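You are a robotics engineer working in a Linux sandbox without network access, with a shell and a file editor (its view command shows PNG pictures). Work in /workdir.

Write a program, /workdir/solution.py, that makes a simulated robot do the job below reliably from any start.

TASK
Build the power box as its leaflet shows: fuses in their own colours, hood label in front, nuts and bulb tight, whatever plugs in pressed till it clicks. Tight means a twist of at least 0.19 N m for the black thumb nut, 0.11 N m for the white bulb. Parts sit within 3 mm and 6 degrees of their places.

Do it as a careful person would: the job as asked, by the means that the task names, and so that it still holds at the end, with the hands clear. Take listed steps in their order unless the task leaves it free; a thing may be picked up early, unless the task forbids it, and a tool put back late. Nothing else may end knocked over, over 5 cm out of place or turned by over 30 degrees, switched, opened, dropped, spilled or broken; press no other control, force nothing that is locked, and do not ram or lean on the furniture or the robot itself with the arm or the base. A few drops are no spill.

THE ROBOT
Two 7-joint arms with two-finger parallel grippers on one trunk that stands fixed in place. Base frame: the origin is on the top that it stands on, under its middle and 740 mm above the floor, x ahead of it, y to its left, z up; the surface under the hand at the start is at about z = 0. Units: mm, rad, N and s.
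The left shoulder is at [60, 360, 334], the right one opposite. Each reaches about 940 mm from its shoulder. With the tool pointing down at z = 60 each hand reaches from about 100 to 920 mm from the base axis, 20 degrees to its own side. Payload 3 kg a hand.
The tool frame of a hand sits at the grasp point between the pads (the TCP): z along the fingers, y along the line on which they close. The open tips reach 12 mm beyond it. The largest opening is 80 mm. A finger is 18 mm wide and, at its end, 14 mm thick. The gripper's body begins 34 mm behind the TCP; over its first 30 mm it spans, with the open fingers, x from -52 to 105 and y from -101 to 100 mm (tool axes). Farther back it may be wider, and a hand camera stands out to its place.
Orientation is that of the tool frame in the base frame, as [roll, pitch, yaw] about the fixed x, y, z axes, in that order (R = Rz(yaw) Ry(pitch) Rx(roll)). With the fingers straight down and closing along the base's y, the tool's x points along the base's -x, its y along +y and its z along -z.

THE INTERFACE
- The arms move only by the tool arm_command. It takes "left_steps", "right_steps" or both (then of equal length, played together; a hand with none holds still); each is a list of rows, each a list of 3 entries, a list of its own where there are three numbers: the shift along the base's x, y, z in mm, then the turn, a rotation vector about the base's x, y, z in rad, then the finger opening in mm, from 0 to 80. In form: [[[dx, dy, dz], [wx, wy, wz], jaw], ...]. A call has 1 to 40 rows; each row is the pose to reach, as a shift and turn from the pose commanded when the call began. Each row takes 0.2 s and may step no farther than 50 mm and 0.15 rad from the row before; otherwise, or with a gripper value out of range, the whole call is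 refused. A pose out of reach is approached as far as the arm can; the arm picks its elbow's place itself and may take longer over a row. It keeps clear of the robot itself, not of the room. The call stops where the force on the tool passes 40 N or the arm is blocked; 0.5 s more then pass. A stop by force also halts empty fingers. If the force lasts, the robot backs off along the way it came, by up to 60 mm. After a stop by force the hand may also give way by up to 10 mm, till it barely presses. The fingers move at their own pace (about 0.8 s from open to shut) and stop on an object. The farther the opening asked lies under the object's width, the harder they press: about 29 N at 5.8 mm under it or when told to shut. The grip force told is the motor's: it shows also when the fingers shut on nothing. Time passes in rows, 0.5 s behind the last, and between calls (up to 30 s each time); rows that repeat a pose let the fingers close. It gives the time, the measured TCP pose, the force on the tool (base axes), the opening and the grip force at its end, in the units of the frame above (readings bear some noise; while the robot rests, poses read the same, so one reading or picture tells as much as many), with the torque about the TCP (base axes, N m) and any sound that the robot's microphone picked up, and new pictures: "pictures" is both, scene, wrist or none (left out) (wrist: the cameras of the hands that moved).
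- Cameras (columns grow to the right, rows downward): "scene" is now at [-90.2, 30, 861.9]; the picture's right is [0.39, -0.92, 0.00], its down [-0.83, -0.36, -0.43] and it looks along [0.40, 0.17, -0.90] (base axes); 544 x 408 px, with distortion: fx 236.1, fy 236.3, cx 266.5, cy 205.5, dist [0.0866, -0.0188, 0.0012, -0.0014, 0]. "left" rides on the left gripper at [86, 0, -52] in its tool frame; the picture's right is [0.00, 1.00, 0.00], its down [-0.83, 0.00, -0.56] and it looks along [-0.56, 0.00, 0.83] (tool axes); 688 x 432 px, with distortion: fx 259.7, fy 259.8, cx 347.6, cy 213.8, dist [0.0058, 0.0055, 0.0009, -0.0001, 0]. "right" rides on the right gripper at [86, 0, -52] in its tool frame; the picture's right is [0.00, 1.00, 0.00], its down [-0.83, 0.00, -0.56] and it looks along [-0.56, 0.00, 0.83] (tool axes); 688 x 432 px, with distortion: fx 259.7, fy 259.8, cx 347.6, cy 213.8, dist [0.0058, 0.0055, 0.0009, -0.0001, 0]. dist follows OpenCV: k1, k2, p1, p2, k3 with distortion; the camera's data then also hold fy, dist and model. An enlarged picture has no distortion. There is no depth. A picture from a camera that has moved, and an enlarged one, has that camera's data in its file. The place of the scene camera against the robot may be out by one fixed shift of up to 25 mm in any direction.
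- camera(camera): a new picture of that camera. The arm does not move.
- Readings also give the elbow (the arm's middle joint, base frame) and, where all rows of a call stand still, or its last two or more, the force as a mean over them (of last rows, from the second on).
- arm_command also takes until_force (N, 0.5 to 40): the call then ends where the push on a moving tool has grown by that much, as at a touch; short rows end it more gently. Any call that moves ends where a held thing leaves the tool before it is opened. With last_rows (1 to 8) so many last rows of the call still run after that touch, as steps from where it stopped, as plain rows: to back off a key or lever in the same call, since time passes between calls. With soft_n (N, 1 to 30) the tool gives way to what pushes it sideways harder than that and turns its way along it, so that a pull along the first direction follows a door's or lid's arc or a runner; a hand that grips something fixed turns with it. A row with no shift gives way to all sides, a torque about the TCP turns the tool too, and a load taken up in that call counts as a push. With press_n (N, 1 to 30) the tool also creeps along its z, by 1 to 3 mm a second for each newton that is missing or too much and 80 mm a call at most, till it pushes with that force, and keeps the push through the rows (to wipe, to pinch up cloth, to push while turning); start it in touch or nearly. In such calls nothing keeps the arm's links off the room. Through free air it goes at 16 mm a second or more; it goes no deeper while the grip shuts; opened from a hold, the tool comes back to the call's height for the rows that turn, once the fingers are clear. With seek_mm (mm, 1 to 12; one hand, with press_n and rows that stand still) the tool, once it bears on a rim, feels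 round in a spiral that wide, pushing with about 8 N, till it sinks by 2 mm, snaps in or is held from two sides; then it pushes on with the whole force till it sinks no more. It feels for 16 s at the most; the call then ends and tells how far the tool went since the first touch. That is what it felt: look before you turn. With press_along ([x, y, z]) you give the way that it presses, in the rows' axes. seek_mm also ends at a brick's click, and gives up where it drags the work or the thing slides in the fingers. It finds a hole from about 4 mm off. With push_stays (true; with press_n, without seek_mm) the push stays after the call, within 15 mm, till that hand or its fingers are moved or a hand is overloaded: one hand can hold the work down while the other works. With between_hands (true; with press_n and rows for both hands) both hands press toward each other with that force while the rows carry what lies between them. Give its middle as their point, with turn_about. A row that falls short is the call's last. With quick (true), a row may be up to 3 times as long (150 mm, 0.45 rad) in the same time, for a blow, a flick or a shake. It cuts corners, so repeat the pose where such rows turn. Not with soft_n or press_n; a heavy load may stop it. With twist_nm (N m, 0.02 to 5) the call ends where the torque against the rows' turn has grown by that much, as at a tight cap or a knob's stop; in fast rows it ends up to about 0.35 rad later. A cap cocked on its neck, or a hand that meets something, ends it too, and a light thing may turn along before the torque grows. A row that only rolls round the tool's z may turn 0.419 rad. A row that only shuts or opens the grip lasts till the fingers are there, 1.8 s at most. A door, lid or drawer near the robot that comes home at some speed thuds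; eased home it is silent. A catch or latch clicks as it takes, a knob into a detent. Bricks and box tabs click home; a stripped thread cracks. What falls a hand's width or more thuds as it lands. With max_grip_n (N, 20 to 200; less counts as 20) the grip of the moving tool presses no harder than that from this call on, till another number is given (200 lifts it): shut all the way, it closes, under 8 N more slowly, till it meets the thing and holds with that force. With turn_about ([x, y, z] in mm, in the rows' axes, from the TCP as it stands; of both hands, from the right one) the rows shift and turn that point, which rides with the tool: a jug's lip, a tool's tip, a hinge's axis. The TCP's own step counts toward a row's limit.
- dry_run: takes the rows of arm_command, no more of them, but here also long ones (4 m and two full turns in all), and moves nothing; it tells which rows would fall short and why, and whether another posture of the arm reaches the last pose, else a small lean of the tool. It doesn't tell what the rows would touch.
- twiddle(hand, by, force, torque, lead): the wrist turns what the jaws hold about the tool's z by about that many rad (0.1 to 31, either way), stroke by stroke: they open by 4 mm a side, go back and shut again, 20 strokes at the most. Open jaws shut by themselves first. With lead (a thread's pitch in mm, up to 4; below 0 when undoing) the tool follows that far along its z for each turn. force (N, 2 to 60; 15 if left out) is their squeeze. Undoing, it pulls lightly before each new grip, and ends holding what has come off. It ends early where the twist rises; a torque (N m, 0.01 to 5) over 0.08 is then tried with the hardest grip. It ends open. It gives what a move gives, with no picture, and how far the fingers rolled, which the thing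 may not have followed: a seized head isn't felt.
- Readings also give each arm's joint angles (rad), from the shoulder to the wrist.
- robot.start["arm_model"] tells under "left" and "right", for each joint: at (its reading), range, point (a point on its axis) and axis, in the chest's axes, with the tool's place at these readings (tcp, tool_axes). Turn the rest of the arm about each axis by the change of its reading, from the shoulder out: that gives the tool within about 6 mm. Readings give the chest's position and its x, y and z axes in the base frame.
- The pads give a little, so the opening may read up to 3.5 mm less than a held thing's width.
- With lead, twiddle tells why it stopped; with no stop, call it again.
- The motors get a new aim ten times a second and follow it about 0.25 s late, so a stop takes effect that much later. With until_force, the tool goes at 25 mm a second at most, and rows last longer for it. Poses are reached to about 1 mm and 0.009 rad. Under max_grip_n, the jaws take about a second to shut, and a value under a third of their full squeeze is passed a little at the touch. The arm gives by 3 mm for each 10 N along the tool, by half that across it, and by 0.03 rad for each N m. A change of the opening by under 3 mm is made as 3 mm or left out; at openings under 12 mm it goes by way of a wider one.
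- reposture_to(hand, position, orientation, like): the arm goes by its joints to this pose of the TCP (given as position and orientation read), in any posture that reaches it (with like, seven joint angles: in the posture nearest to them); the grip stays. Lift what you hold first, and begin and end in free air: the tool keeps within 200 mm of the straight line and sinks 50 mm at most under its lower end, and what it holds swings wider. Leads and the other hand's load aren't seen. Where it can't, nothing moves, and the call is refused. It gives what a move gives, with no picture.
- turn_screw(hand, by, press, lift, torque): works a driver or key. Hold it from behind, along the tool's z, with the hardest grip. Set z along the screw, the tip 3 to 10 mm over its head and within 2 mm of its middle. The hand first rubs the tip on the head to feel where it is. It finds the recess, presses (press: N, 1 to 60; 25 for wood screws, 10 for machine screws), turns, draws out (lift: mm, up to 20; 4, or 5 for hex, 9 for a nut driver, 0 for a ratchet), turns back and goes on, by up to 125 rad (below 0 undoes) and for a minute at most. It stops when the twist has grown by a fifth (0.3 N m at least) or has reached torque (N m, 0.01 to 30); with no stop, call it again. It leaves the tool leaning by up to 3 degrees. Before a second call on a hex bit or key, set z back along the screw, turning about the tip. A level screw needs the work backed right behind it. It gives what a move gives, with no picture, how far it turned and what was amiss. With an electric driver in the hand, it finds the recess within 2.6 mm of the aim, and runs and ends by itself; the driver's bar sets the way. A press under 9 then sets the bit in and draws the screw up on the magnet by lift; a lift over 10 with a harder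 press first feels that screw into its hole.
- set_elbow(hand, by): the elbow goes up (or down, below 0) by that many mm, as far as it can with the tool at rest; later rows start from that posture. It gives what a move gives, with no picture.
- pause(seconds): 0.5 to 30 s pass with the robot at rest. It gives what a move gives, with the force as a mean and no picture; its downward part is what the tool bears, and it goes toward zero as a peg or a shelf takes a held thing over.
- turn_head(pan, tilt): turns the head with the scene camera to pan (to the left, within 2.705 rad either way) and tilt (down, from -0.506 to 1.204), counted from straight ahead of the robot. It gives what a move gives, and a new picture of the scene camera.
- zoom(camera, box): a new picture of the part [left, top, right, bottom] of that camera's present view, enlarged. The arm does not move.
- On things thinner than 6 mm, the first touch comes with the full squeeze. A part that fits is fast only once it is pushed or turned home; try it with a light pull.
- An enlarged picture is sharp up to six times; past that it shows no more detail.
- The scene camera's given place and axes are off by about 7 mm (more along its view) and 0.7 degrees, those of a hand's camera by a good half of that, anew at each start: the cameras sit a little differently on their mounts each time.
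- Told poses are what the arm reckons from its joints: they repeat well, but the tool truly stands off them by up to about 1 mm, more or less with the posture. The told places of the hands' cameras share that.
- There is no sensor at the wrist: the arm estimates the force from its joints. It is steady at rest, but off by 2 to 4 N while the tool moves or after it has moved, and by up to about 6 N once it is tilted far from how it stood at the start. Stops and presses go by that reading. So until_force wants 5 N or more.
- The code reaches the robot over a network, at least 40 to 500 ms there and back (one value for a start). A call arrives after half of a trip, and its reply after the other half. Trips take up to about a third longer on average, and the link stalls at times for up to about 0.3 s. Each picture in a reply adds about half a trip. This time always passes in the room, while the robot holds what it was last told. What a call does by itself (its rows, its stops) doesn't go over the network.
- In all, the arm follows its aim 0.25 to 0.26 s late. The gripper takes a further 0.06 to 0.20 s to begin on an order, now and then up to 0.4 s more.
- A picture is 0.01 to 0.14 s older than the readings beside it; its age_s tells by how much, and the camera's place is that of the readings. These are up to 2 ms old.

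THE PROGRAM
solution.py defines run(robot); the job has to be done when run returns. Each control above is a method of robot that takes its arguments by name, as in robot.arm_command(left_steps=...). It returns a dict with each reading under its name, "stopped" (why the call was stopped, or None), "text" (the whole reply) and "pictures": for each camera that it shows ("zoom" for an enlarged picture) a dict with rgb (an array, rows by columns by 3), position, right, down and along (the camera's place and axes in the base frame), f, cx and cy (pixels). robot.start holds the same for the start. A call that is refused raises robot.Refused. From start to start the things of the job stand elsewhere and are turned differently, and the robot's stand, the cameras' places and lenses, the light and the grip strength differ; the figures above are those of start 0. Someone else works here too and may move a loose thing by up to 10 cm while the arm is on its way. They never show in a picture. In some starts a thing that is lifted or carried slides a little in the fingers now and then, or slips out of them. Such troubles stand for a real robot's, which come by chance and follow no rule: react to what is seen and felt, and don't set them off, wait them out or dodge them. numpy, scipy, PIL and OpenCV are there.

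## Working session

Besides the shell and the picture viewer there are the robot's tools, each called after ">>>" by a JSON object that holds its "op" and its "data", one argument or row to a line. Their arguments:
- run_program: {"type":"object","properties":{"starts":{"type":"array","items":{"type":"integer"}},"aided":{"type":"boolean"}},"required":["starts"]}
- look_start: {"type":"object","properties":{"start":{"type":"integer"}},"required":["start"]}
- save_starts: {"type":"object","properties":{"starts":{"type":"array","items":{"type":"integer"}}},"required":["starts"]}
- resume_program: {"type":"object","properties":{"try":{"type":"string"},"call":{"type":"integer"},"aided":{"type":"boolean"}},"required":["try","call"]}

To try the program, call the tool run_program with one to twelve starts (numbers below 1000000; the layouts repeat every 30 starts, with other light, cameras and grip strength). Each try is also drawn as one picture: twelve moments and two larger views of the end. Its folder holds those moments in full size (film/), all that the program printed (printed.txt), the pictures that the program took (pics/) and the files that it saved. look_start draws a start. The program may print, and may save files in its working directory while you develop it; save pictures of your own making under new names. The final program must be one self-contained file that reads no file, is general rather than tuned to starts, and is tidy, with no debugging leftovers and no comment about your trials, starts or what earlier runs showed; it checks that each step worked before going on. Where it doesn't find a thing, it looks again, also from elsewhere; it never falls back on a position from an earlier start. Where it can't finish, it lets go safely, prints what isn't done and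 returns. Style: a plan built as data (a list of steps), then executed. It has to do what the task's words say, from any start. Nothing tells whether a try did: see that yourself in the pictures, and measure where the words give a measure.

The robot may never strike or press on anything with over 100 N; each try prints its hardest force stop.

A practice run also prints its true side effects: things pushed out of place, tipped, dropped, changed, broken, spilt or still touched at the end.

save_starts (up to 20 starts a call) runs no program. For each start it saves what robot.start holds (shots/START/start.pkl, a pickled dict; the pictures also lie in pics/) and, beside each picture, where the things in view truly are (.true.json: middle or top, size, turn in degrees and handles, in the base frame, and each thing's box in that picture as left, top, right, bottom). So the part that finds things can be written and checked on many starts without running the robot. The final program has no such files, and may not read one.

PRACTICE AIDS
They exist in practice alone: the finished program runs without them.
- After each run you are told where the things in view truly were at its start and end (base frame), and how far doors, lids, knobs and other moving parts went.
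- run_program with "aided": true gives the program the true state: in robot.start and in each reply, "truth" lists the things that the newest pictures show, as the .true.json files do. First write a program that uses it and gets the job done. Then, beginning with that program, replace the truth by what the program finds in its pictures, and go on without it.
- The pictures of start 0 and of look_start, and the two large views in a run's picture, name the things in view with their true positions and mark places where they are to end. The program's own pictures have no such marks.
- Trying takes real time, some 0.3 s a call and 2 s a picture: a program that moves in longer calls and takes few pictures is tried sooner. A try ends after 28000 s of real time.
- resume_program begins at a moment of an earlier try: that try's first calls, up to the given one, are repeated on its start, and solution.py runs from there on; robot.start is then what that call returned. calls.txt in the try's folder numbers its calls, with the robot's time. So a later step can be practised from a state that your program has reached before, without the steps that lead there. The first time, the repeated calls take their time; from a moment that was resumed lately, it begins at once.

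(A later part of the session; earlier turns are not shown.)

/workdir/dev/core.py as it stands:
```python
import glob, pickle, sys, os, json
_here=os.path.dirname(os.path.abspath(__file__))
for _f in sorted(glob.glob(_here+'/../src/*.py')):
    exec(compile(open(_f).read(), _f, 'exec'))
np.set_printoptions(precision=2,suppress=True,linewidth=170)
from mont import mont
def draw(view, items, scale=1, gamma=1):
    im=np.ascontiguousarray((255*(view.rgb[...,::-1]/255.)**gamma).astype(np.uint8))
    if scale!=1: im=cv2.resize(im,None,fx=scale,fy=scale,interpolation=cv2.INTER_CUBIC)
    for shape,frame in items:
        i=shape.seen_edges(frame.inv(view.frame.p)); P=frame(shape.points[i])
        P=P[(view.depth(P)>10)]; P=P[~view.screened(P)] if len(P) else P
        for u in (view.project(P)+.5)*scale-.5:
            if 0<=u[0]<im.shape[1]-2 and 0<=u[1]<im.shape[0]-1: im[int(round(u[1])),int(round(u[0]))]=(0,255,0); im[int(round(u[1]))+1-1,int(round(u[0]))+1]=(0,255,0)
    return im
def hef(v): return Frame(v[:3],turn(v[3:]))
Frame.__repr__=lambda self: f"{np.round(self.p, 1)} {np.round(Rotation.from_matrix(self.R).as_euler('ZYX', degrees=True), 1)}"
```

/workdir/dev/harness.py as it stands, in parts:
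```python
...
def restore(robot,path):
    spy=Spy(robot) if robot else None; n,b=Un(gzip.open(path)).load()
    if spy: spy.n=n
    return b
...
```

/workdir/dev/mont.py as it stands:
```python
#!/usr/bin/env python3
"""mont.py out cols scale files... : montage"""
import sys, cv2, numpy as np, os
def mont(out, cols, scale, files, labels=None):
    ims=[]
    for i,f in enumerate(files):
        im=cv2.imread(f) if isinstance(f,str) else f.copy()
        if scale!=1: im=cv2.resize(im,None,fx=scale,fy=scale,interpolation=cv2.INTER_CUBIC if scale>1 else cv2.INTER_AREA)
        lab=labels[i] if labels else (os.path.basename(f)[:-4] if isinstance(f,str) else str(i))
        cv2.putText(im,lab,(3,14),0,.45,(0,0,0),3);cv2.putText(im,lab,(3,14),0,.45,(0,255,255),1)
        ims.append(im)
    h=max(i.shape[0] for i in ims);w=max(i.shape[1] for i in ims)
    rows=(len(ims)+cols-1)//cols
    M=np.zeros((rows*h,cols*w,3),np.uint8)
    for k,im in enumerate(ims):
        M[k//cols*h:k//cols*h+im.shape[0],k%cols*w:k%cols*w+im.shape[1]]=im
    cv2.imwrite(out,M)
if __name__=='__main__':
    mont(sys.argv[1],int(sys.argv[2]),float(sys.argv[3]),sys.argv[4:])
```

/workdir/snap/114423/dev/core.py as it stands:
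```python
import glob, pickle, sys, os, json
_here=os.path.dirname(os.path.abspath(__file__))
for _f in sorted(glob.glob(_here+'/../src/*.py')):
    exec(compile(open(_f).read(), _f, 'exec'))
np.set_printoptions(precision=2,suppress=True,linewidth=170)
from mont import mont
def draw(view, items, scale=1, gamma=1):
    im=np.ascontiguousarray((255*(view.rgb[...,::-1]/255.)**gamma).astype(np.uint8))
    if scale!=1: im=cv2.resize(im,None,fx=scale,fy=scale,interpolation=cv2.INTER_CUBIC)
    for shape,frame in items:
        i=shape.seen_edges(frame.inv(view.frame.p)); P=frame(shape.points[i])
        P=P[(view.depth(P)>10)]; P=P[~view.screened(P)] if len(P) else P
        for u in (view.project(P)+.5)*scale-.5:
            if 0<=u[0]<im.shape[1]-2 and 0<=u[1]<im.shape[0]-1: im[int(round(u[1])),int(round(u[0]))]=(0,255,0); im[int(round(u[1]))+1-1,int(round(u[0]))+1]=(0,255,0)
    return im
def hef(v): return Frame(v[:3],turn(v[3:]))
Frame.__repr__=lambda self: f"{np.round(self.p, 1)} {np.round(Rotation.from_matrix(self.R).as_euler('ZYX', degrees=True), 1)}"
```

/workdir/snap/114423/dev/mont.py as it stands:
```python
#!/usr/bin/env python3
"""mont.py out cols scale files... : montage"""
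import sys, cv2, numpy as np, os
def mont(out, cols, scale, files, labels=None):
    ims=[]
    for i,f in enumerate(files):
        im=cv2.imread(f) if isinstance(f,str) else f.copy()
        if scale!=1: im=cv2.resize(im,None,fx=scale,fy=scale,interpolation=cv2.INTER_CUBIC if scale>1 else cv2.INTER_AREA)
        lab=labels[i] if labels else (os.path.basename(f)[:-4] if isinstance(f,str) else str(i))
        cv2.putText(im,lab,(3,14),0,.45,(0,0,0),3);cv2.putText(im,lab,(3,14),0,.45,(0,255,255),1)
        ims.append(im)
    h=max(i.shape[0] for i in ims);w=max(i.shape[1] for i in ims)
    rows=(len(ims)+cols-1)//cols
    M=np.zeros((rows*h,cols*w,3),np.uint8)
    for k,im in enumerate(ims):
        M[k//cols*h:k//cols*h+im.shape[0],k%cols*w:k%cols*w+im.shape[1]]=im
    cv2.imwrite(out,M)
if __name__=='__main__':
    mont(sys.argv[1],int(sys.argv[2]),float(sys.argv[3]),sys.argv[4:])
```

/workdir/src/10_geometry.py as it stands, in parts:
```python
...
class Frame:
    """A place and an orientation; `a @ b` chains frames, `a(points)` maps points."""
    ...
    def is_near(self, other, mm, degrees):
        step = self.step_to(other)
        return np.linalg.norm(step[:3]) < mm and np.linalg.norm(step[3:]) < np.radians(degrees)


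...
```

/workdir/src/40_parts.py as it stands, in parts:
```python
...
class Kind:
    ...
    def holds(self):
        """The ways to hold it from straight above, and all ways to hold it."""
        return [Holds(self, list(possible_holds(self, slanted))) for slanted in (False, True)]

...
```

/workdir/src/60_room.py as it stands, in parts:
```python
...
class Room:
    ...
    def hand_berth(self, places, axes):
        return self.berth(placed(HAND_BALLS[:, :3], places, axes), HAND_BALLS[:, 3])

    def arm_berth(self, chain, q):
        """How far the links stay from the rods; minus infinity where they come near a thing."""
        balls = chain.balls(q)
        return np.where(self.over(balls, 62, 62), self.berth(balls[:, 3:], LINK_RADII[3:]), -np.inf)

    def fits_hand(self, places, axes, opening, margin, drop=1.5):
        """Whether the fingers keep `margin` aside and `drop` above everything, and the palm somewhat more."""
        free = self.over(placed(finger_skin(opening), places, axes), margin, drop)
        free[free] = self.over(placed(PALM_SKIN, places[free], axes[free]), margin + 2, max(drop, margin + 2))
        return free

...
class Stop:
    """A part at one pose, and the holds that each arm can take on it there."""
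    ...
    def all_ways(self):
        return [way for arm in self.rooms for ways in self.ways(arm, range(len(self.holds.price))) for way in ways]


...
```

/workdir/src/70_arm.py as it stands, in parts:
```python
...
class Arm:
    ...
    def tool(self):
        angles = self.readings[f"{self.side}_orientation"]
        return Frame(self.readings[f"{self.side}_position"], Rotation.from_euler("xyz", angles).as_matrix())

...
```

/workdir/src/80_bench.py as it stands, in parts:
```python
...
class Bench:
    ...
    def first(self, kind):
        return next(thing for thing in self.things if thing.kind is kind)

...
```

```bash
cd /workdir && grep -n -B24 -m1 "SETBACK" runs/034_start79/log.txt | cut -c1-260
```

```text
269-223 repost l  -> t 324.6 82.9 844.2 199.9 F 0.7 2.4 -2.4 w 38.4 0.1 Tz -0.2 q -2.079 0.283 0.569 2.066 -0.105 1.286 -0.29
270-224 repost l  -> t 326.4 -277.5 824.0 392.1 F 0.7 1.5 -1.3 w 38.4 0.1 Tz -0.24 q -2.295 0.045 0.096 1.857 0.0 1.244 0.007
271-225 arm_co l 1x(-0.4 0.7 -0.3 r0.4 j38) -> t 328.0 -278.6 825.9 391.2 F 1.0 0.2 -1.1 w 38.4 0.0
272-226 repost r  -> t 330.9 132.8 -937.5 367.9 F 1.0 -1.1 0.9 w 38.2 0.1 Tz 0.12 q -1.222 0.082 -0.229 1.876 0.009 1.187 -0.175
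273-227 repost r  -> t 333.5 511.8 -734.1 341.3 F -0.1 -0.1 0.7 w 38.2 0.1 Tz 0.1 q -0.625 0.105 -0.065 1.915 -0.01 1.115 -0.325
274-228 repost r  -> t 335.4 648.1 -321.5 315.1 F 0.9 -0.1 0.7 w 38.2 0.1 Tz 0.08 q 0.094 0.133 -0.026 1.948 -0.014 1.051 -0.492
275-229 repost r  -> t 338.0 464.5 72.0 290.1 F -0.5 0.0 2.4 w 38.2 0.0 Tz 0.08 q 0.747 0.162 0.077 1.976 -0.03 0.99 -0.648
276-230 arm_co r 1x(0.0 0.0 0.0 r0.0 j15) -> t 339.1 464.6 71.9 290.0 F -0.6 0.0 2.3 w 15.2 0.1
277-231 arm_co r 6x(-0.7 0.3 -205.0 r0.2 j15) -> t 341.0 463.7 72.0 84.7 F -1.2 0.1 2.0 w 15.2 0.1
278-   fit examine rack 0.61 n115 [-7.7  0.5  0.9  0.2  0.   0.2] 
279-   search red fuse 0.71 bonus 0.08 [463.4  72.3   7.9] [88.7  8.5 -0.9] [-0.9  0.1 -0.1 -8.7  0.6  3.3]
280-233 arm_co r 2x(-0.6 4.3 0.0 r9.2 j15) -> t 342.9 463.5 76.3 85.4 F 0.7 0.0 1.0 w 15.2 0.0
281-234 arm_co r 1x(-0.4 0.0 -28.8 r0.1 j15) -> t 343.8 462.3 76.4 55.9 F 0.9 -1.3 1.6 w 15.2 0.0
282-   fit reach_for red fuse 0.77 n440 [ 0.   0.2 -0.2  0.  -0.   0.4] 
283-236 arm_co r 1x(0.8 0.1 0.5 r0.6 j15) -> t 344.9 463.1 76.5 56.7 F 0.2 -0.3 0.8 w 15.2 0.1
284-237 arm_co r 3x(0.0 -0.0 -22.3 r0.1 j15) until_force=8 -> t 346.4 463.4 76.9 34.2 F 0.2 -1.0 0.9 w 15.2 0.1
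285-238 arm_co r 1x(-0.3 -0.4 0.2 r0.2 j15) -> t 347.2 462.8 76.0 34.4 F -0.3 -0.7 -0.1 w 15.2 0.1
286-239 arm_co r 1x(0.3 0.5 -0.0 r0.6 j15) -> t 348.1 463.6 76.9 34.1 F -0.3 -0.7 -0.7 w 15.2 0.0
287-240 arm_co r 1x(0.0 0.0 0.0 r0.0 j0) -> t 349.1 463.6 76.8 34.0 F -0.3 -0.7 -0.8 w 8.5 41.9
288-   fit check_hold red fuse 0.74 0.77 0.83 n217 [-1.3 -1.4  1.7  6.8 -0.2 -0.1] 
289-242 arm_co r 2x(0.0 0.0 50.0 r0.0 j0) -> t 351.2 463.3 77.7 84.6 F 0.0 -0.7 0.8 w 8.5 41.4
290-== state 0242 call 242
291--- deliver  red fuse [462.5  74.   59.8] [-91.   -1.7   1.1] cpu 76
292--- put_aside   cpu 76
293:!! SETBACK there is no place to put the red fuse down
```

```bash
cd /workdir && for s in 76 77 79 80; do R=runs/034_start$s; echo $s $(stat -c %y $(ls $R/state_*.pkl | head -1) | cut -c12-19) $(stat -c %y $R/log.txt | cut -c12-19) $(stat -c %y $R/film.png | cut -c12-19); done; ls -la --time-style=full-iso runs/034_start76/pics | sed -n '4p;$p'; cat /sys/fs/cgroup/memory.max /sys/fs/cgroup/memory.peak /sys/fs/cgroup/memory.events 2>/dev/null; du -sh runs; df -h /workdir | tail -1
```

```text
76 11:47:06 11:51:08 00:00:00
77 11:46:59 12:04:58 00:00:00
79 11:47:04 11:55:25 00:00:00
80 11:47:06 12:20:22 00:00:00
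-rw-r--r-- 1 agent agent    268 1970-01-01 00:00:00.000000000 +0000 000_left.json
-rw-r--r-- 1 agent agent 357711 1970-01-01 00:00:00.000000000 +0000 136_zoom.png
1.6G	runs
/dev/vda        252G  3.1G   79G   4% /
```

```bash
cd /workdir && grep -n "stopped" runs/034_start79/log.txt | cut -c1-300; n=$(grep -n "take relay" runs/034_start77/log.txt | head -1 | cut -d: -f1); sed -n "$n,+62p" runs/034_start77/log.txt | grep -v "== state" | cut -c1-200
```

```text
258:217 arm_co l 5x(0.5 0.6 0.0 r0.0 j0) press_n=8 -> t 313.5 327.3 240.8 74.2 F 1.3 0.3 -1.7 w 31.5 41.7 stopped in row 3 (left hand): the force on the tool passed its limit at 46 N (the readings are from after the stop); the commanded pose is now the measured one
-- take relay [512.3  21.6  -0.6] [68.9 -0.5 -0.4] right cost 0.3 jaw 34 [512.   21.4  31.4] [158.9   0.4 179.5] cpu 61
291 arm_co r 1x(0.0 0.0 27.7 r0.0 j15) -> t 410.1 356.6 129.1 112.0 F -0.2 0.2 -1.5 w 15.4 0.1
292 repost r  -> t 413.1 512.4 20.9 112.1 F -0.5 -0.1 -2.1 w 15.4 0.0 Tz 0.1 q 0.677 0.449 0.023 2.075 -0.016 0.606 1.082
293 arm_co r 1x(0.0 0.0 0.0 r0.0 j34) -> t 414.2 512.4 20.9 111.9 F -0.5 -0.2 -2.1 w 34.5 0.1
294 arm_co r 1x(-0.4 0.5 -30.5 r0.2 j34) -> t 415.1 512.1 21.8 80.9 F -0.5 -1.1 0.3 w 34.5 0.0
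   fit examine rack 0.45 n118 [ 0.1 -0.  -0.3 -0.  -0.   0.3] 
   search relay 0.30 bonus 0.1 [513.8  18.   -0.9] [69.   0.1 -1.1] [ 1.9 -3.7 -0.9 -0.9 -0.5  0.1]
!! SETBACK the relay isn't where it was
-- relocate relay [512.3  21.6  -0.6] [68.9 -0.5 -0.4] cpu 62
296 repost r  -> t 419.7 511.4 64.7 196.5 F -0.5 -1.2 -3.2 w 34.5 0.2 Tz 0.03 q 0.846 0.646 0.035 1.468 -0.391 1.518 -0.574
297 arm_co r 1x(0.4 -0.2 -0.6 r0.2 j34) -> t 420.6 511.5 64.6 195.1 F -0.5 -1.4 -3.0 w 34.5 0.0
   search relay 0.92 bonus 0.08 [511.7  22.6  -2.1] [68.9 -3.   0.4] 
-- take relay [511.7  22.6  -2.1] [68.9 -3.   0.4] right cost 0.3 jaw 34 [511.3  20.9  29.9] [158.9  -0.4 177. ] cpu 64
302 repost r  -> t 427.4 511.4 20.9 80.0 F 0.6 -0.5 0.2 w 34.5 0.1 Tz 0.02 q 0.653 0.508 0.044 2.094 0.017 0.497 1.045
303 arm_co r 1x(-0.1 0.0 -0.1 r0.1 j34) -> t 428.3 511.5 21.0 80.1 F 0.5 -0.5 0.1 w 34.5 0.1
   fit examine rack 0.44 n115 [ 0.1  0.7 -0.1 -0.  -0.  -0. ] 
   search relay 0.27 bonus 0.08 [513.9  17.9  -1.1] [158.8   0.9   0.1] [ 2.3 -4.6  1.  -3.8 -2.  89.9]
!! SETBACK the relay isn't where it was
-- relocate relay [511.7  22.6  -2.1] [68.9 -3.   0.4] cpu 65
305 repost r  -> t 432.8 510.5 64.7 196.1 F 0.3 -0.9 -0.9 w 34.5 0.0 Tz -0.06 q 0.848 0.642 0.033 1.475 -0.389 1.513 -0.571
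306 arm_co r 1x(0.5 -0.0 -0.2 r0.2 j34) -> t 433.7 511.8 65.0 195.7 F -0.1 -1.0 -0.8 w 34.5 0.2
   search relay 0.50 bonus -0.08 [ 340.8 -132.7  160. ] [166.1 -16.6 131.5] 
-- take relay [ 340.8 -132.7  160. ] [166.1 -16.6 131.5] right cost 1.3 jaw 34 [ 341.9 -108.2  144.1] [ 116.5   65.3 -136.8] cpu 71
311 arm_co r 3x(0.0 0.0 98.8 r0.0 j34) -> t 441.5 511.7 64.7 294.8 F -0.1 -1.4 -1.8 w 34.5 0.0
312 repost r  -> t 444.0 423.4 -67.4 157.5 F -0.7 -0.8 -0.6 w 34.5 0.1 Tz 0.09 q 1.461 0.883 -0.696 1.653 -0.134 1.871 0.518
312 repost right [ 342. -108.  294.] REFUSED it found no way there; nothing moved
313 repost r  -> t 445.9 392.6 -108.3 205.2 F 0.6 -0.7 -1.6 w 34.5 0.1 Tz -0.06 q 1.778 1.031 -1.075 1.806 -0.01 1.946 1.103
313 repost right [ 342. -108.  294.] REFUSED it found no way there; nothing moved
313 repost right [ 373. -113.  246.] REFUSED it found no way there; nothing moved
314 repost r  -> t 447.4 381.8 -112.5 228.7 F 0.5 -0.6 -2.4 w 34.5 0.0 Tz -0.03 q 1.892 1.119 -1.22 1.85 0.054 1.972 1.241
314 repost right [ 342. -108.  294.] REFUSED it found no way there; nothing moved
314 repost right [ 364. -112.  260.] REFUSED it found no way there; nothing moved
314 repost right [ 372. -113.  247.] REFUSED it found no way there; nothing moved
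314 repost right [ 356. -111.  274.] REFUSED it found no way there; nothing moved
314 repost right [ 377. -113.  238.] REFUSED it found no way there; nothing moved
315 arm_co r 1x(30.0 0.0 0.0 r0.0 j34) -> t 449.4 411.6 -112.0 228.3 F -3.0 -0.6 -1.3 w 34.5 0.0
!! SETBACK the robot finds no way there
-- take relay [ 340.8 -132.7  160. ] [166.1 -16.6 131.5] left cost 1.4 jaw 34 [ 341.9 -108.2  144.1] [ 116.5   65.3 -136.8] cpu 74
316 arm_co r 6x(0.0 0.0 240.0 r0.0 j34) -> t 455.0 412.1 -112.5 469.4 F -1.6 -1.2 -2.6 w 34.5 0.1
317 repost r  -> t 457.8 579.9 -474.1 407.7 F -2.7 -0.3 -2.3 w 34.5 0.1 Tz 0.2 q 0.733 0.614 -1.007 1.419 -0.237 1.991 0.744
318 repost r  -> t 460.6 413.0 -857.5 493.5 F 0.4 0.6 -1.7 w 34.5 0.1 Tz 0.19 q -0.377 0.356 -0.621 1.244 -0.106 1.742 0.496
319 repost r  -> t 464.4 -278.0 -824.5 468.2 F 2.1 -2.0 -0.2 w 34.5 0.1 Tz 0.15 q -2.04 0.042 -0.162 1.667 0.007 1.438 -0.009
320 arm_co r 2x(0.0 0.2 -76.5 r0.3 j34) -> t 465.5 -277.9 -823.5 392.1 F 0.5 -0.2 0.1 w 34.5 0.0
321 repost l  -> t 467.7 189.1 900.2 349.5 F -2.2 0.0 -1.9 w 37.4 0.1 Tz -0.01 q -1.731 0.04 0.278 1.991 0.412 1.196 -0.51
322 repost l  -> t 469.9 541.2 623.2 328.6 F -1.1 -0.5 -1.2 w 37.4 0.1 Tz 0.11 q -1.26 0.028 0.553 2.135 0.836 1.145 -1.031
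323 repost l  -> t 472.7 586.4 204.0 313.6 F -1.9 -0.9 2.0 w 37.4 0.1 Tz 0.02 q -0.789 0.016 0.824 2.278 1.264 1.093 -1.553
324 repost l  -> t 475.5 341.2 -108.1 294.6 F -0.2 -1.7 3.1 w 37.4 0.0 Tz -0.09 q -0.34 -0.009 1.121 2.417 1.689 1.056 -2.07
325 arm_co l 1x(0.0 0.0 0.0 r0.0 j34) -> t 476.9 341.5 -107.9 294.6 F -0.2 -1.8 3.0 w 34.3 0.0
326 arm_co l 3x(0.4 -0.3 -100.5 r0.2 j34) -> t 478.2 342.3 -108.7 193.3 F 0.0 -1.9 3.2 w 34.3 0.1
   fit examine rack 0.09 n27 [0. 0. 0. 0. 0. 0.] FAILED
   search relay 0.00 bonus 0.08 [ 310.7 -147.6    0. ] [0. 0. 0.] [ -30.   -15.  -160.   127.6  -24.2  -11.7]
!! SETBACK the relay isn't where it was
-- relocate relay [ 340.8 -132.7  160. ] [166.1 -16.6 131.5] cpu 75
328 arm_co l 2x(0.0 0.0 60.8 r0.0 j34) -> t 480.4 342.6 -108.4 254.3 F -0.2 -3.8 3.6 w 34.3 0.1
329 repost l  -> t 483.9 343.1 -160.7 254.8 F 1.4 1.6 -1.3 w 34.3 0.0 Tz 0.06 q 1.1 0.562 0.072 1.44 -0.258 1.693 -0.356
330 arm_co l 2x(0.4 0.3 -65.6 r0.1 j34) -> t 485.2 343.4 -160.0 188.6 F 1.1 0.9 -1.7 w 34.3 0.0
   search relay -0.09 bonus 0.0 [ 213.3 -186.9   14. ] [-58.2 -89.9  90.4] 
335 arm_co l 1x(0.0 0.0 30.0 r0.0 j34) -> t 489.7 343.7 -160.1 219.4 F 0.4 -0.8 -2.4 w 34.3 0.0
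336 repost l  -> t 491.5 373.7 -52.4 218.1 F 1.6 -3.0 0.4 w 34.3 0.0 Tz -0.02 q 0.784 0.213 0.037 2.077 0.335 1.171 -0.185
```

```bash
cd /workdir && rm -f dev/v/a.png; R=runs/034_start77; ls $R/s0*search_relay.jpg | head -4 | tr '\n' ' '; python dev/mont.py dev/v/a.png 2 0.6 $(ls $R/s0*search_relay.jpg | head -4); sed -n '249,260p' runs/034_start79/log.txt | cut -c1-150
```

```text
runs/034_start77/s0295_search_relay.jpg runs/034_start77/s0301_search_relay.jpg runs/034_start77/s0304_search_relay.jpg runs/034_start77/s0310_search_relay.jpg    fit check_host chassis 0.62 0.62 n1089 [ 0.5  1.1 -0.6  0.3  0.2 -0.3] 
209 arm_co l 1x(0.5 -0.1 -0.6 r0.6 j0) -> t 302.0 326.8 241.0 176.8 F -0.5 0.7 -1.5 w 31.3 42.2
210 arm_co l 9x(-0.2 1.2 -80.9 r0.1 j0) until_force=8 -> t 306.1 326.9 242.8 96.0 F 0.2 1.5 -1.2 w 31.3 42.3
   fit enter chassis 0.66 n358 [ 0.6 -0.2  0.2 -0.1 -0.1  0. ] 
212 arm_co l 1x(0.3 -0.7 -0.4 r0.2 j0) -> t 307.3 327.2 241.7 95.6 F -0.4 0.8 -1.6 w 31.3 42.3
213 arm_co l 5x(-0.0 0.4 -22.5 r0.3 j0) until_force=6 -> t 308.5 327.3 241.7 89.9 F 0.3 -0.9 -1.3 w 31.3 42.4 touch
214 arm_co l 4x(-0.1 0.4 -16.8 r0.2 j0) until_force=6 -> t 309.9 327.1 241.7 83.3 F -0.4 -0.2 -1.8 w 31.3 41.5 touch
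215 arm_co l 3x(0.1 0.4 -10.2 r0.2 j0) until_force=6 -> t 311.4 326.9 241.6 75.1 F -0.5 0.4 0.7 w 31.3 41.8 touch
216 arm_co l 1x(0.3 0.5 -2.0 r0.2 j0) until_force=6 -> t 312.4 326.7 241.5 75.8 F 2.1 -1.8 -3.5 w 31.3 41.6 touch
217 arm_co l 5x(0.5 0.6 0.0 r0.0 j0) press_n=8 -> t 313.5 327.3 240.8 74.2 F 1.3 0.3 -1.7 w 31.5 41.7 stopped in row 3 (left hand): the force on the t
218 arm_co l 1x(0.0 0.0 0.0 r0.0 j38) -> t 314.6 327.3 240.7 74.2 F 1.0 0.3 -0.2 w 38.4 0.1
219 arm_co l 1x(0.0 0.0 40.0 r0.0 j38) -> t 315.8 327.3 241.3 114.2 F 0.8 1.1 -2.3 w 38.4 0.0
```

View /workdir/dev/v/a.png

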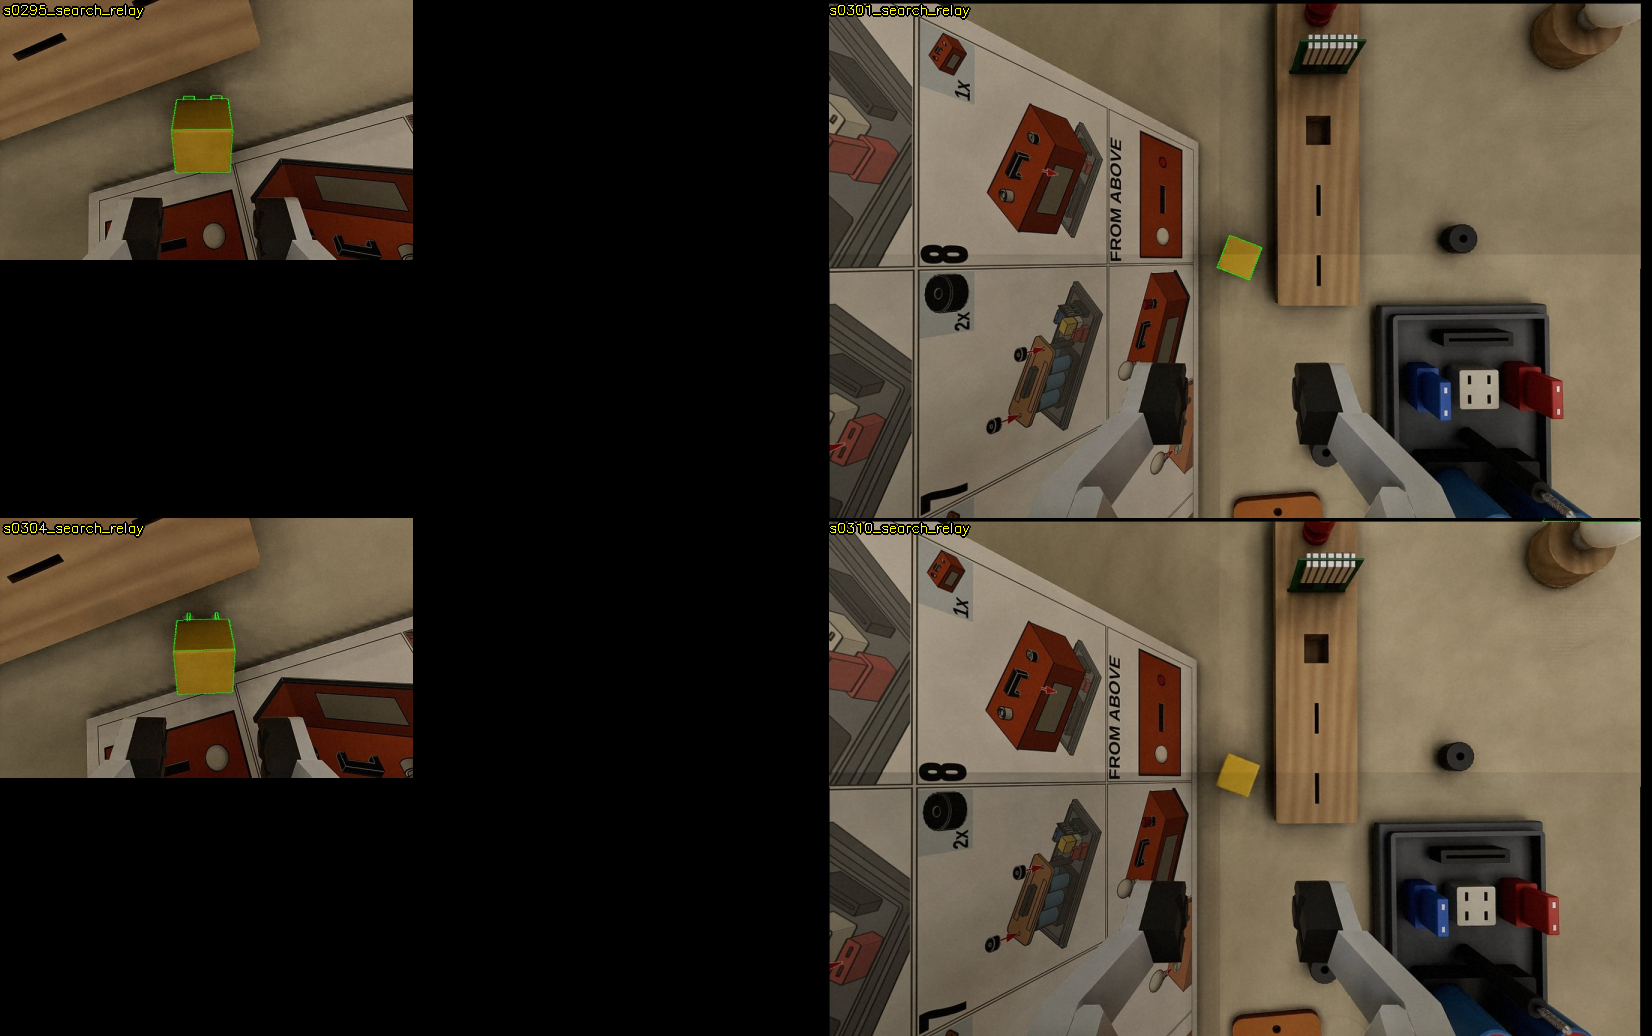

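```bash
cd /workdir && R=runs/034_start80; n=$(grep -n "take bulb" $R/log.txt | head -1 | cut -d: -f1); sed -n "$n,+58p" $R/log.txt | grep -v "== state" | cut -c1-210
```

```text
-- take bulb [ 242.8 -355.7    0.3] [-50.6  -0.6  -1.4] left cost 0.2 jaw 51 [ 244.3 -354.3   45.5] [ 17.7  31.1 178.8] cpu 111
675 repost l  -> t 1171.4 244.0 -354.6 95.3 F 0.7 -2.0 2.6 w 31.8 0.0 Tz -0.22 q 1.061 0.922 0.213 1.339 0.463 0.963 -1.92
676 arm_co l 1x(0.0 0.0 0.0 r0.0 j51) -> t 1172.6 244.4 -354.5 95.5 F 1.4 -1.8 2.7 w 50.9 0.1
677 arm_co l 1x(-0.1 0.2 -0.0 r0.2 j51) -> t 1173.4 244.5 -354.3 95.3 F 1.6 -2.0 3.5 w 50.9 0.0
   fit examine bulb stand 0.75 n20 [-0.2  0.4  0.1  0.   0.  -0.1] 
   search bulb 0.48 bonus 0.0 [ 233.1 -364.6    5.6] [167.6  -0.   68.1] [ -9.3  -8.7   5.6 -65.1  14.1   0.4]
!! SETBACK the bulb lies otherwise than was thought
-- take bulb [ 233.1 -364.6    5.6] [-28.6 -34.8 -63. ] left cost 3.3 jaw 51 [ 242.  -323.9   23.4] [-102.4  -38.1 -180. ] cpu 113
679 arm_co l 2x(0.0 0.0 43.0 r0.0 j51) -> t 1176.2 243.9 -353.5 138.3 F 1.8 -2.6 1.9 w 50.9 0.0
680 repost l  -> t 1177.9 298.3 -326.0 91.4 F -0.2 -0.2 0.8 w 50.9 0.2 Tz -0.07 q 0.771 0.852 0.497 1.639 -0.157 0.532 -2.574
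681 repost l  -> t 1179.6 242.5 -323.8 138.5 F 0.3 -1.3 1.9 w 50.9 0.1 Tz -0.18 q 0.529 0.843 0.733 1.916 -0.714 0.059 -3.292
682 arm_co l 2x(-0.5 -0.1 -65.1 r0.2 j51) -> t 1180.6 241.5 -323.9 73.1 F 0.7 -3.3 2.2 w 50.9 0.0
   fit examine bulb stand 0.65 n69 [-0.1  0.6 -0.   0.   0.   0.5] 
   search bulb 0.54 bonus 0.0 [ 243.9 -365.1    5.6] [-174.9   -0.4   66.6] [10.8 -0.6 -0.   1.1 -6.3 14.7]
!! SETBACK the bulb lies otherwise than was thought
-- take bulb [ 243.9 -365.1    5.6] [-16.5 -40.1 -58.7] left cost 17.6 jaw 51 [ 240.4 -324.    24.3] [ -85.1  -44.1 -180. ] cpu 116
684 arm_co l 9x(0.0 0.0 345.0 r0.0 j51) -> t 1186.9 241.7 -324.0 418.8 F 1.2 -4.0 3.0 w 50.9 0.0
685 repost l  -> t 1188.5 240.5 -324.2 417.8 F -0.3 -3.1 0.1 w 50.9 0.1 Tz 0.03 q 0.515 0.222 0.827 1.957 -0.042 0.276 -3.325
686 arm_co l 9x(-0.1 0.2 -343.5 r0.1 j51) -> t 1189.7 240.7 -324.2 329.4 F 0.2 -2.8 3.0 w 50.9 0.0 left hand out of reach, approached as far as the arm can: row 3 (row 3: the arm would meet the other arm; short
687 arm_co l 7x(-0.3 0.2 -255.1 r0.2 j51) -> t 1190.5 240.8 -324.2 329.7 F 0.3 -2.8 3.1 w 50.9 0.0 left hand out of reach, approached as far as the arm can: row 1 (row 1: the arm would meet the other arm; short
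!! SETBACK the arm didn't get where it was sent
-- take bulb [ 243.9 -365.1    5.6] [-16.5 -40.1 -58.7] left cost 23.6 jaw 51 [ 240.4 -324.    24.3] [ -85.1  -44.1 -180. ] cpu 120
687 repost left [ 240. -324.   74.] REFUSED it found no way there; nothing moved
688 repost l  -> t 1195.8 248.4 -340.1 210.7 F 2.4 -3.2 1.7 w 50.9 0.1 Tz -0.15 q 0.834 0.592 0.461 1.995 -0.241 -0.141 -3.218
688 repost left [ 240. -324.   74.] REFUSED it found no way there; nothing moved
689 repost l  -> t 1196.9 245.1 -336.5 142.3 F 1.4 -3.6 0.8 w 50.9 0.0 Tz -0.14 q 0.953 0.712 0.326 1.972 -0.257 -0.262 -3.208
689 repost left [ 240. -324.   74.] REFUSED it found no way there; nothing moved
689 repost left [ 243. -332.  108.] REFUSED it found no way there; nothing moved
689 repost left [ 244. -334.  122.] REFUSED it found no way there; nothing moved
689 repost left [ 242. -329.   95.] REFUSED it found no way there; nothing moved
689 repost left [ 245. -335.  132.] REFUSED it found no way there; nothing moved
690 arm_co l 1x(17.3 17.3 17.3 r0.0 j51) -> t 1198.1 261.6 -319.3 158.7 F 3.3 -2.7 1.6 w 50.9 0.1
!! SETBACK the robot finds no way there
-- take bulb [ 243.9 -365.1    5.6] [-16.5 -40.1 -58.7] left cost 29.6 jaw 51 [ 240.4 -324.    24.3] [ -85.1  -44.1 -180. ] cpu 126
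690 repost left [ 240. -324.   74.] REFUSED it found no way there; nothing moved
691 repost l  -> t 1205.0 251.8 -323.6 116.5 F 0.5 -3.5 1.4 w 50.9 0.2 Tz -0.14 q 0.96 0.749 0.291 1.988 -0.284 -0.319 -3.203
691 repost left [ 240. -324.   74.] REFUSED it found no way there; nothing moved
692 arm_co l 2x(-11.4 -0.4 -42.2 r2.0 j51) -> t 1205.9 250.5 -324.0 114.4 F 1.0 -2.9 1.1 w 50.9 0.0 left hand out of reach, approached as far as the arm can: row 1 (row 1: the arm would meet the robot's body; s
693 arm_co l 2x(-10.1 0.0 -40.1 r1.9 j51) -> t 1206.7 250.6 -324.0 114.6 F 1.1 -2.9 1.2 w 50.9 0.0 left hand out of reach, approached as far as the arm can: row 1 (row 1: the arm would meet the robot's body; sh
!! SETBACK the arm didn't get where it was sent
-- take bulb [ 243.9 -365.1    5.6] [-16.5 -40.1 -58.7] left cost 41.6 jaw 51 [ 240.4 -324.    24.3] [ -85.1  -44.1 -180. ] cpu 135
693 repost left [ 240. -324.   74.] REFUSED it found no way there; nothing moved
694 arm_co l 2x(-10.2 0.0 -40.3 r1.9 j51) -> t 1216.0 250.6 -324.0 114.5 F 1.0 -2.9 1.1 w 50.9 0.0 left hand out of reach, approached as far as the arm can: row 1 (row 1: the arm would meet the robot's body; sh
695 arm_co l 2x(-10.2 0.0 -40.2 r1.9 j51) -> t 1216.8 250.6 -324.0 114.5 F 1.0 -2.9 1.1 w 50.9 0.0 left hand out of reach, approached as far as the arm can: row 1 (row 1: the arm would meet the robot's body; sh
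!! SETBACK the arm didn't get where it was sent
-- take bulb [ 243.9 -365.1    5.6] [-16.5 -40.1 -58.7] left cost 53.6 jaw 51 [ 240.4 -324.    24.3] [ -85.1  -44.1 -180. ] cpu 143
695 repost left [ 240. -324.   74.] REFUSED it found no way there; nothing moved
696 arm_co l 2x(-10.2 0.0 -40.2 r1.9 j51) -> t 1226.2 250.6 -324.0 114.5 F 1.0 -2.8 1.1 w 50.9 0.0 left hand out of reach, approached as far as the arm can: row 1 (row 1: the arm would meet the robot's body; sh
697 arm_co l 2x(-10.2 0.0 -40.2 r1.9 j51) -> t 1227.0 250.6 -324.0 114.5 F 1.1 -2.8 1.2 w 50.9 0.0 left hand out of reach, approached as far as the arm can: row 1 (row 1: the arm would meet the robot's body; sh
!! SETBACK the arm didn't get where it was sent
-- take bulb [ 243.9 -365.1    5.6] [-16.5 -40.1 -58.7] left cost 65.6 jaw 51 [ 240.4 -324.    24.3] [ -85.1  -44.1 -180. ] cpu 152
697 repost left [ 240. -324.   74.] REFUSED it found no way there; nothing moved
```

```bash
cd /workdir && R=runs/034_start80; grep -n "search\|SETBACK" $R/log.txt | sed -n '27,48p' | cut -c1-150
```

```text
293:   search red fuse 0.64 bonus 0.1 [446.8 -20.1   7.2] [-89.7  -0.5   1.2] [ 1.   0.7 -0.8 -0.2 -0.3  1.2]
329:   search blue fuse 0.73 bonus 0.08 [447.2 -76.6   4.5] [-90.2   0.7   0.2] [ 0.5  3.5 -3.5 -0.   0.8 -0.1]
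330:!! SETBACK there is too little room at the blue fuse
336:   search blue fuse 0.75 bonus 0.1 [446.3 -78.7   7.6] [-90.8   1.1   0.6] [-0.9 -4.7 -0.4  0.4 -0.4 -0.7]
373:   search relay 0.58 bonus 0.08 [518.2  28.9  -1.9] [-164.1    0.6    0.1] [  2.5   0.7  -1.9   0.8  -0.2 -89.4]
374:!! SETBACK the relay lies otherwise than was thought
388:   search relay 0.59 bonus 0.1 [517.6  29.6  -1.8] [-164.1    1.     0.2] [ 0.7  1.  -1.8  0.1 -0.5  0. ]
441:!! SETBACK the relay didn't go in
447:   search relay 0.72 bonus 0.08 [314.7 -99.5  -1. ] [-150.1   -0.     1.1] [ -2.2   3.6  -1.    1.1  -1.5 -89.9]
448:!! SETBACK the relay lies otherwise than was thought
454:   search relay 0.82 bonus 0.1 [ 314.6 -100.6   -1.1] [29.8 -1.5 -0. ] [-1.1 -1.6 -1.1  1.7 -0.8 -0.1]
498:   search charger board 0.58 bonus 0.08 [ 447.4 -190.     5.2] [-90.5  -3.1   0.9] [  6.8 -17.9   0.2  -2.9   3.2  88.6]
499:!! SETBACK the charger board lies otherwise than was thought
506:   search charger board 0.42 bonus 0.1 [ 445.6 -190.3    4.6] [89.5  3.3 -0. ] [-1.8 -0.4 -0.4 -0.2  0.9 -0. ]
550:   search contact plate 0.80 bonus 0.1 [428.2 239.5  -0.6] [86.   0.1 -0.4] [ 0.8  0.7 -0.6  0.  -0.2 -0.1]
592:   search contact plate 0.75 bonus -0.06 [249.8 169.7  81.3] [102.9   0.2  -0.3] [ 0.1  0.4 -0.1 -0.1 -0.1  0. ]
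630:   search thumb nut 0.86 bonus 0.1 [400.5  73.7   0.6] [59.9 -0.1 -2. ] [ 1.6  0.6  0.6 -0.9 -1.7 -0. ]
690:   search thumb nut 0.86 bonus 0.1 [444.2  69.5  -0.3] [62.2  0.8 -1.4] [-0.8 -0.9 -0.3 -1.4 -0.9 -0. ]
762:   search hood 0.76 bonus 0.1 [313.4 534.3  -0.7] [52.3  0.2  0.2] [-0.5 -1.  -0.7 -0.1  0.7  0.1]
796:   search plug 0.80 bonus 0.1 [ 460.7 -307.2   -2.1] [96.7  0.1  0.1] [-2.1  1.  -2.1  1.1  0.5 -0. ]
833:   search bulb 0.48 bonus 0.0 [ 233.1 -364.6    5.6] [167.6  -0.   68.1] [ -9.3  -8.7   5.6 -65.1  14.1   0.4]
834:!! SETBACK the bulb lies otherwise than was thought
```

```bash
cd /workdir/dev && ls ../runs/034_start80/state_06[789]* | tr '\n' ' '; cat > t.py <<'E'
from harness import *
b=restore(None,'/workdir/runs/034_start80/state_0683.pkl')
t=b.first(BULB); print(t.frame,t.middle,[(x.kind.name,x.frame) for x in b.things if x.is_near(t,80)])
rooms=b.rooms(t); s=Stop(BULB.holds[1],t.frame,rooms)
for arm in b.arms:
    i=np.flatnonzero(np.isfinite(s.costs[arm])); print(arm.side,len(i))
    W={tuple(np.round(w.tool.R.ravel(),2)):w for w in s.all_ways() if w.arm is arm}
    for k in i:
        w=W.get(tuple(np.round(s.axes[k].ravel(),2))); print(Frame(s.places[k],s.axes[k]),'%.1f'%s.costs[arm][k],'hb %.0f'%rooms[arm].hand_berth(s.places[[k]],s.axes[[k]])[0],w and '%.1f %s ab %.0f'%(w.cost,w.q,rooms[arm].arm_berth(arm.chain,w.q[None])[0]))
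us=(np.abs(s.axes[:,2,1])<.17)&(s.axes[:,2,2]<-.2); print(us.sum())
for k in np.flatnonzero(us)[::2]: print(Frame(s.places[k],s.axes[k]),rooms[b.arms[0]].hand_berth(s.places[[k]],s.axes[[k]]),rooms[b.arms[0]].fits_hand(s.places[[k]],s.axes[[k]],51,1.5))
E
python t.py | head -70; cat ../src/30_kinematics.py
```

```text
../runs/034_start80/state_0674.pkl ../runs/034_start80/state_0678.pkl ../runs/034_start80/state_0683.pkl ../runs/034_start80/state_0687.pkl ../runs/034_start80/state_0690.pkl ../runs/034_start80/state_0693.pkl ../runs/034_start80/state_0695.pkl ../runs/034_start80/state_0697.pkl ../runs/034_start80/state_0699.pkl [ 243.9 -365.1    5.6] [-16.5 -40.1 -58.7] [ 241.32 -335.02   18.66] [('bulb stand', [ 305.6 -269.3   -0.9] [-160.     0.1    0.2])]
left 2
[ 240.4 -324.    24.3] [ -85.1  -44.1 -180. ] 10.2 hb -13 17.6 [ 1.07  0.96  0.21  1.88 -0.18 -0.43 -3.3 ] ab 83
[ 240.4 -323.8   24.1] [ -85.1  -51.6 -180. ] 9.2 hb -10 17.7 [ 1.79  0.95 -0.49  1.7   2.56  0.45  0.85] ab 51
right 2
[ 240.4 -324.    24.3] [ -85.1  -44.1 -180. ] 10.2 hb -13 None
[ 240.4 -323.8   24.1] [ -85.1  -51.6 -180. ] 9.2 hb -10 None
44
[ 240.3 -323.1   23.9] [ 94.9  66.6 180. ] [-5.76] [False]
[ 240.7 -327.3   23.3] [ -85.1   75.9 -180. ] [-22.27] [False]
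[ 240.6 -327.1   23.8] [ -85.1   60.9 -180. ] [-24.12] [False]
[ 240.6 -326.8   24.2] [ -85.1   45.9 -180. ] [-26.55] [False]
[ 240.6 -326.4   24.6] [ -85.1   30.9 -180. ] [-28.57] [ True]
[ 240.5 -325.9   24.8] [ -85.1   15.9 -180. ] [-29.19] [ True]
[ 240.5 -325.4   24.9] [ -85.1    0.9 -180. ] [-27.75] [ True]
[ 240.5 -324.9   24.8] [ -85.1  -14.1 -180. ] [-24.04] [ True]
[ 240.4 -324.4   24.6] [ -85.1  -29.1 -180. ] [-18.84] [ True]
[ 240.4 -324.    24.3] [ -85.1  -44.1 -180. ] [-13.13] [ True]
[ 240.3 -323.4   23.4] [ 94.9  74.1 180. ] [-4.5] [False]
[ 240.3 -323.5   23.7] [ 94.9  66.6 180. ] [-6.03] [False]
[ 240.4 -323.7   23.9] [ 94.9  59.1 180. ] [-8.04] [False]
[ 240.4 -323.8   24.1] [ 94.9  51.6 180. ] [-10.44] [False]
[ 240.4 -324.2   24.5] [ 94.9  36.6 180. ] [-15.98] [False]
[ 240.4 -324.6   24.7] [ 94.9  21.6 180. ] [-21.58] [ True]
[ 240.5 -325.1   24.8] [ 94.9   6.6 180. ] [-26.12] [ True]
[ 240.5 -325.7   24.8] [ 94.9  -8.4 180. ] [-28.99] [ True]
[ 240.6 -326.2   24.7] [ 94.9 -23.4 180. ] [-29.11] [ True]
[ 240.6 -326.6   24.4] [ 94.9 -38.4 180. ] [-27.68] [ True]
[ 240.6 -327.    24.1] [ 94.9 -53.4 180. ] [-25.32] [ True]
[ 240.7 -327.2   23.6] [ 94.9 -68.4 180. ] [-23.08] [False]


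# ---------------------------------------------------------------------------
# Arm kinematics
# ---------------------------------------------------------------------------

LINK_RADII = np.array([56, 56, 56, 56, 45, 43, 43, 43, 48])


class Chain:
    """The joints of one arm; all methods work on many postures at once."""

    def __init__(self, model, chest):
        self.at = np.array(model["at"])
        self.low, self.high = np.array(model["range"]).T
        self.points, self.axes = chest(model["point"]), unit(model["axis"]) @ chest.R.T
        u, _, vt = np.linalg.svd(np.array(model["tool_axes"]).T)
        self.tool = chest @ Frame(model["tcp"], u @ vt)
        self.shoulder, self.hand = self.points[0], np.sign(self.axes[0, 2])

    def forward(self, q):
        """Tool places and axes, and the points and axes of all joints."""
        R, p = np.tile(np.eye(3), (len(q), 1, 1)), np.zeros((len(q), 3))
        points, axes = [], []
        for point, axis, angle in zip(self.points, self.axes, (q - self.at).T):
            points.append(R @ point + p)
            axes.append(R @ axis)
            K = cross_matrix(axis)
            R = R @ (np.eye(3) + np.sin(angle)[:, None, None] * K + (1 - np.cos(angle))[:, None, None] * (K @ K))
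            p = points[-1] - R @ point
        return R @ self.tool.p + p, R @ self.tool.R, np.stack(points, 1), np.stack(axes, 1)

    def pose(self, q):
        (place,), (axes,), _, _ = self.forward(q[None])
        return Frame(place, axes)

    def margin(self, q):
        return np.minimum(q - self.low, self.high - q).min(-1)

    def strain(self, q):
        """How awkward postures are (elbow swung aside, wrist twisted, joints near their ends), and the gradient of that."""
        beyond = q - np.clip(q, self.low + 0.35, self.high - 0.35)
        twisted = (q - np.clip(q, -1.2, 1.2)) * (0, 0, 0, 0, 1, 0, 0)
        rest = q * (0.03, 0, 0.3, 0, 0.1, 0, 0)
        return (rest * q + twisted ** 2 + 12 * beyond ** 2).sum(-1), 2 * (rest + twisted + 12 * beyond)

    def solve(self, places, axes, q, steps=60, relax=True):
        """Postures for tool poses, starting from q, and whether each one reaches its pose."""
        q = np.array(q, float)
        for step in range(steps + 1):
            if relax and step % 10 == 9:
                mirrored = q * (1, -1, 1, 1, 1, 1, 1) - np.sign(q) * (np.pi, 0, np.pi, 0, 0, 0, 0)
                q = np.where((self.strain(mirrored)[0] < self.strain(q)[0])[:, None], mirrored, q)
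            p, R, points, joint_axes = self.forward(q)
            error = np.c_[(places - p) / 300, Rotation.from_matrix(axes @ R.transpose(0, 2, 1)).as_rotvec()]
            if step == steps:
                return q, np.linalg.norm(error, axis=1) < 0.003
            J = np.concatenate([np.cross(joint_axes, p[:, None] - points) / 300, joint_axes], 2).transpose(0, 2, 1)
            ease = np.clip(np.minimum(q - self.low, self.high - q) / 0.1, 0.02, 1)[:, :, None]
            JT = J.transpose(0, 2, 1) * ease
            inverse = JT @ np.linalg.inv(J @ JT + 3e-4 * np.eye(6))
            drift = -0.12 * self.strain(q)[1][..., None] * (relax and step < steps - 6)
            move = (drift + inverse @ (error[..., None] - J @ drift))[..., 0]
            move *= np.minimum(1, 0.35 / np.maximum(np.abs(move).max(1, keepdims=True), 1e-9))
            q = np.clip(q + move, self.low + 0.01, self.high - 0.01)

    def seeds(self, places, axes, swing):
        """Starting postures that face the places, with the elbow swung aside by `swing` and the wrist turned to suit."""
        q = np.tile([0, 0.1, swing, 2.2, 0.6 * swing, 0.9, 0], (len(places), 1)).astype(float)
        for joint, goal in ((0, places - self.shoulder), (6, axes[:, :, 0])):
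            p, R, _, joint_axes = self.forward(q)
            now = p - self.shoulder if joint == 0 else R[:, :, 0]
            axis = joint_axes[:, joint]
            now = now - axis * (now * axis).sum(1, keepdims=True)
            angle = np.arctan2((np.cross(now, goal) * axis).sum(1), (now * goal).sum(1))
            middle = (self.low[joint] + self.high[joint]) / 2
            q[:, joint] = (angle - middle + np.pi) % (2 * np.pi) + middle - np.pi
        return np.clip(q, self.low + 0.1, self.high - 0.1)

    def balls(self, q):
        """Centres of the balls of LINK_RADII that cover the arm from its elbow to its wrist."""
        _, _, points, axes = self.forward(q)
        elbow, wrist, ahead, aside = points[:, 3], points[:, 4], self.hand * axes[:, 4], self.hand * axes[:, 5]
        return np.stack([points[:, 2], elbow + 55 * axes[:, 3], elbow - 55 * axes[:, 3], wrist - 280 * ahead,
                         *(wrist - back * ahead + out * aside for back, out in ((190, 25), (120, 62), (55, 78), (0, 78))),
                         wrist], 1)
```

```bash
cd /workdir && rm -f dev/v/a.png; R=runs/034_start80; python dev/mont.py dev/v/a.png 3 0.6 $(ls $R/s0*search_bulb.jpg | head -2) $R/film/$(ls $R/film | tail -1); ls $R/film
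```

```text
00_0s.png
01_69s.png
02_110s.png
03_154s.png
04_230s.png
05_320s.png
06_441s.png
07_615s.png
08_967s.png
09_1149s.png
10_1364s.png
11_1538s.png
```

View /workdir/dev/v/a.png

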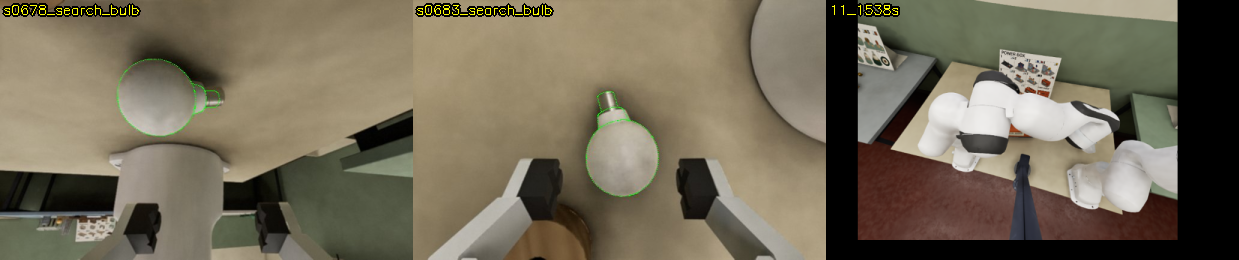

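```bash
cd /workdir && rm -f dev/v/a.png; R=runs/034_start80; python dev/mont.py dev/v/a.png 4 0.5 $(ls $R/s0*_relay.jpg | head -4) $(ls $R/s0*_search_bluefuse.jpg $R/s0*_search_charger*.jpg); sed -n '388,402p' $R/log.txt | grep fit | cut -c1-120
```

```text
   fit reach_for relay 0.44 n685 [-0.3 -0.6  1.1  0.3 -0.1 -0.4] 
   fit check_hold relay 0.58 0.58 0.58 n363 [ 0.3  0.2  0.7  0.1 -0.4  0.4] 
```

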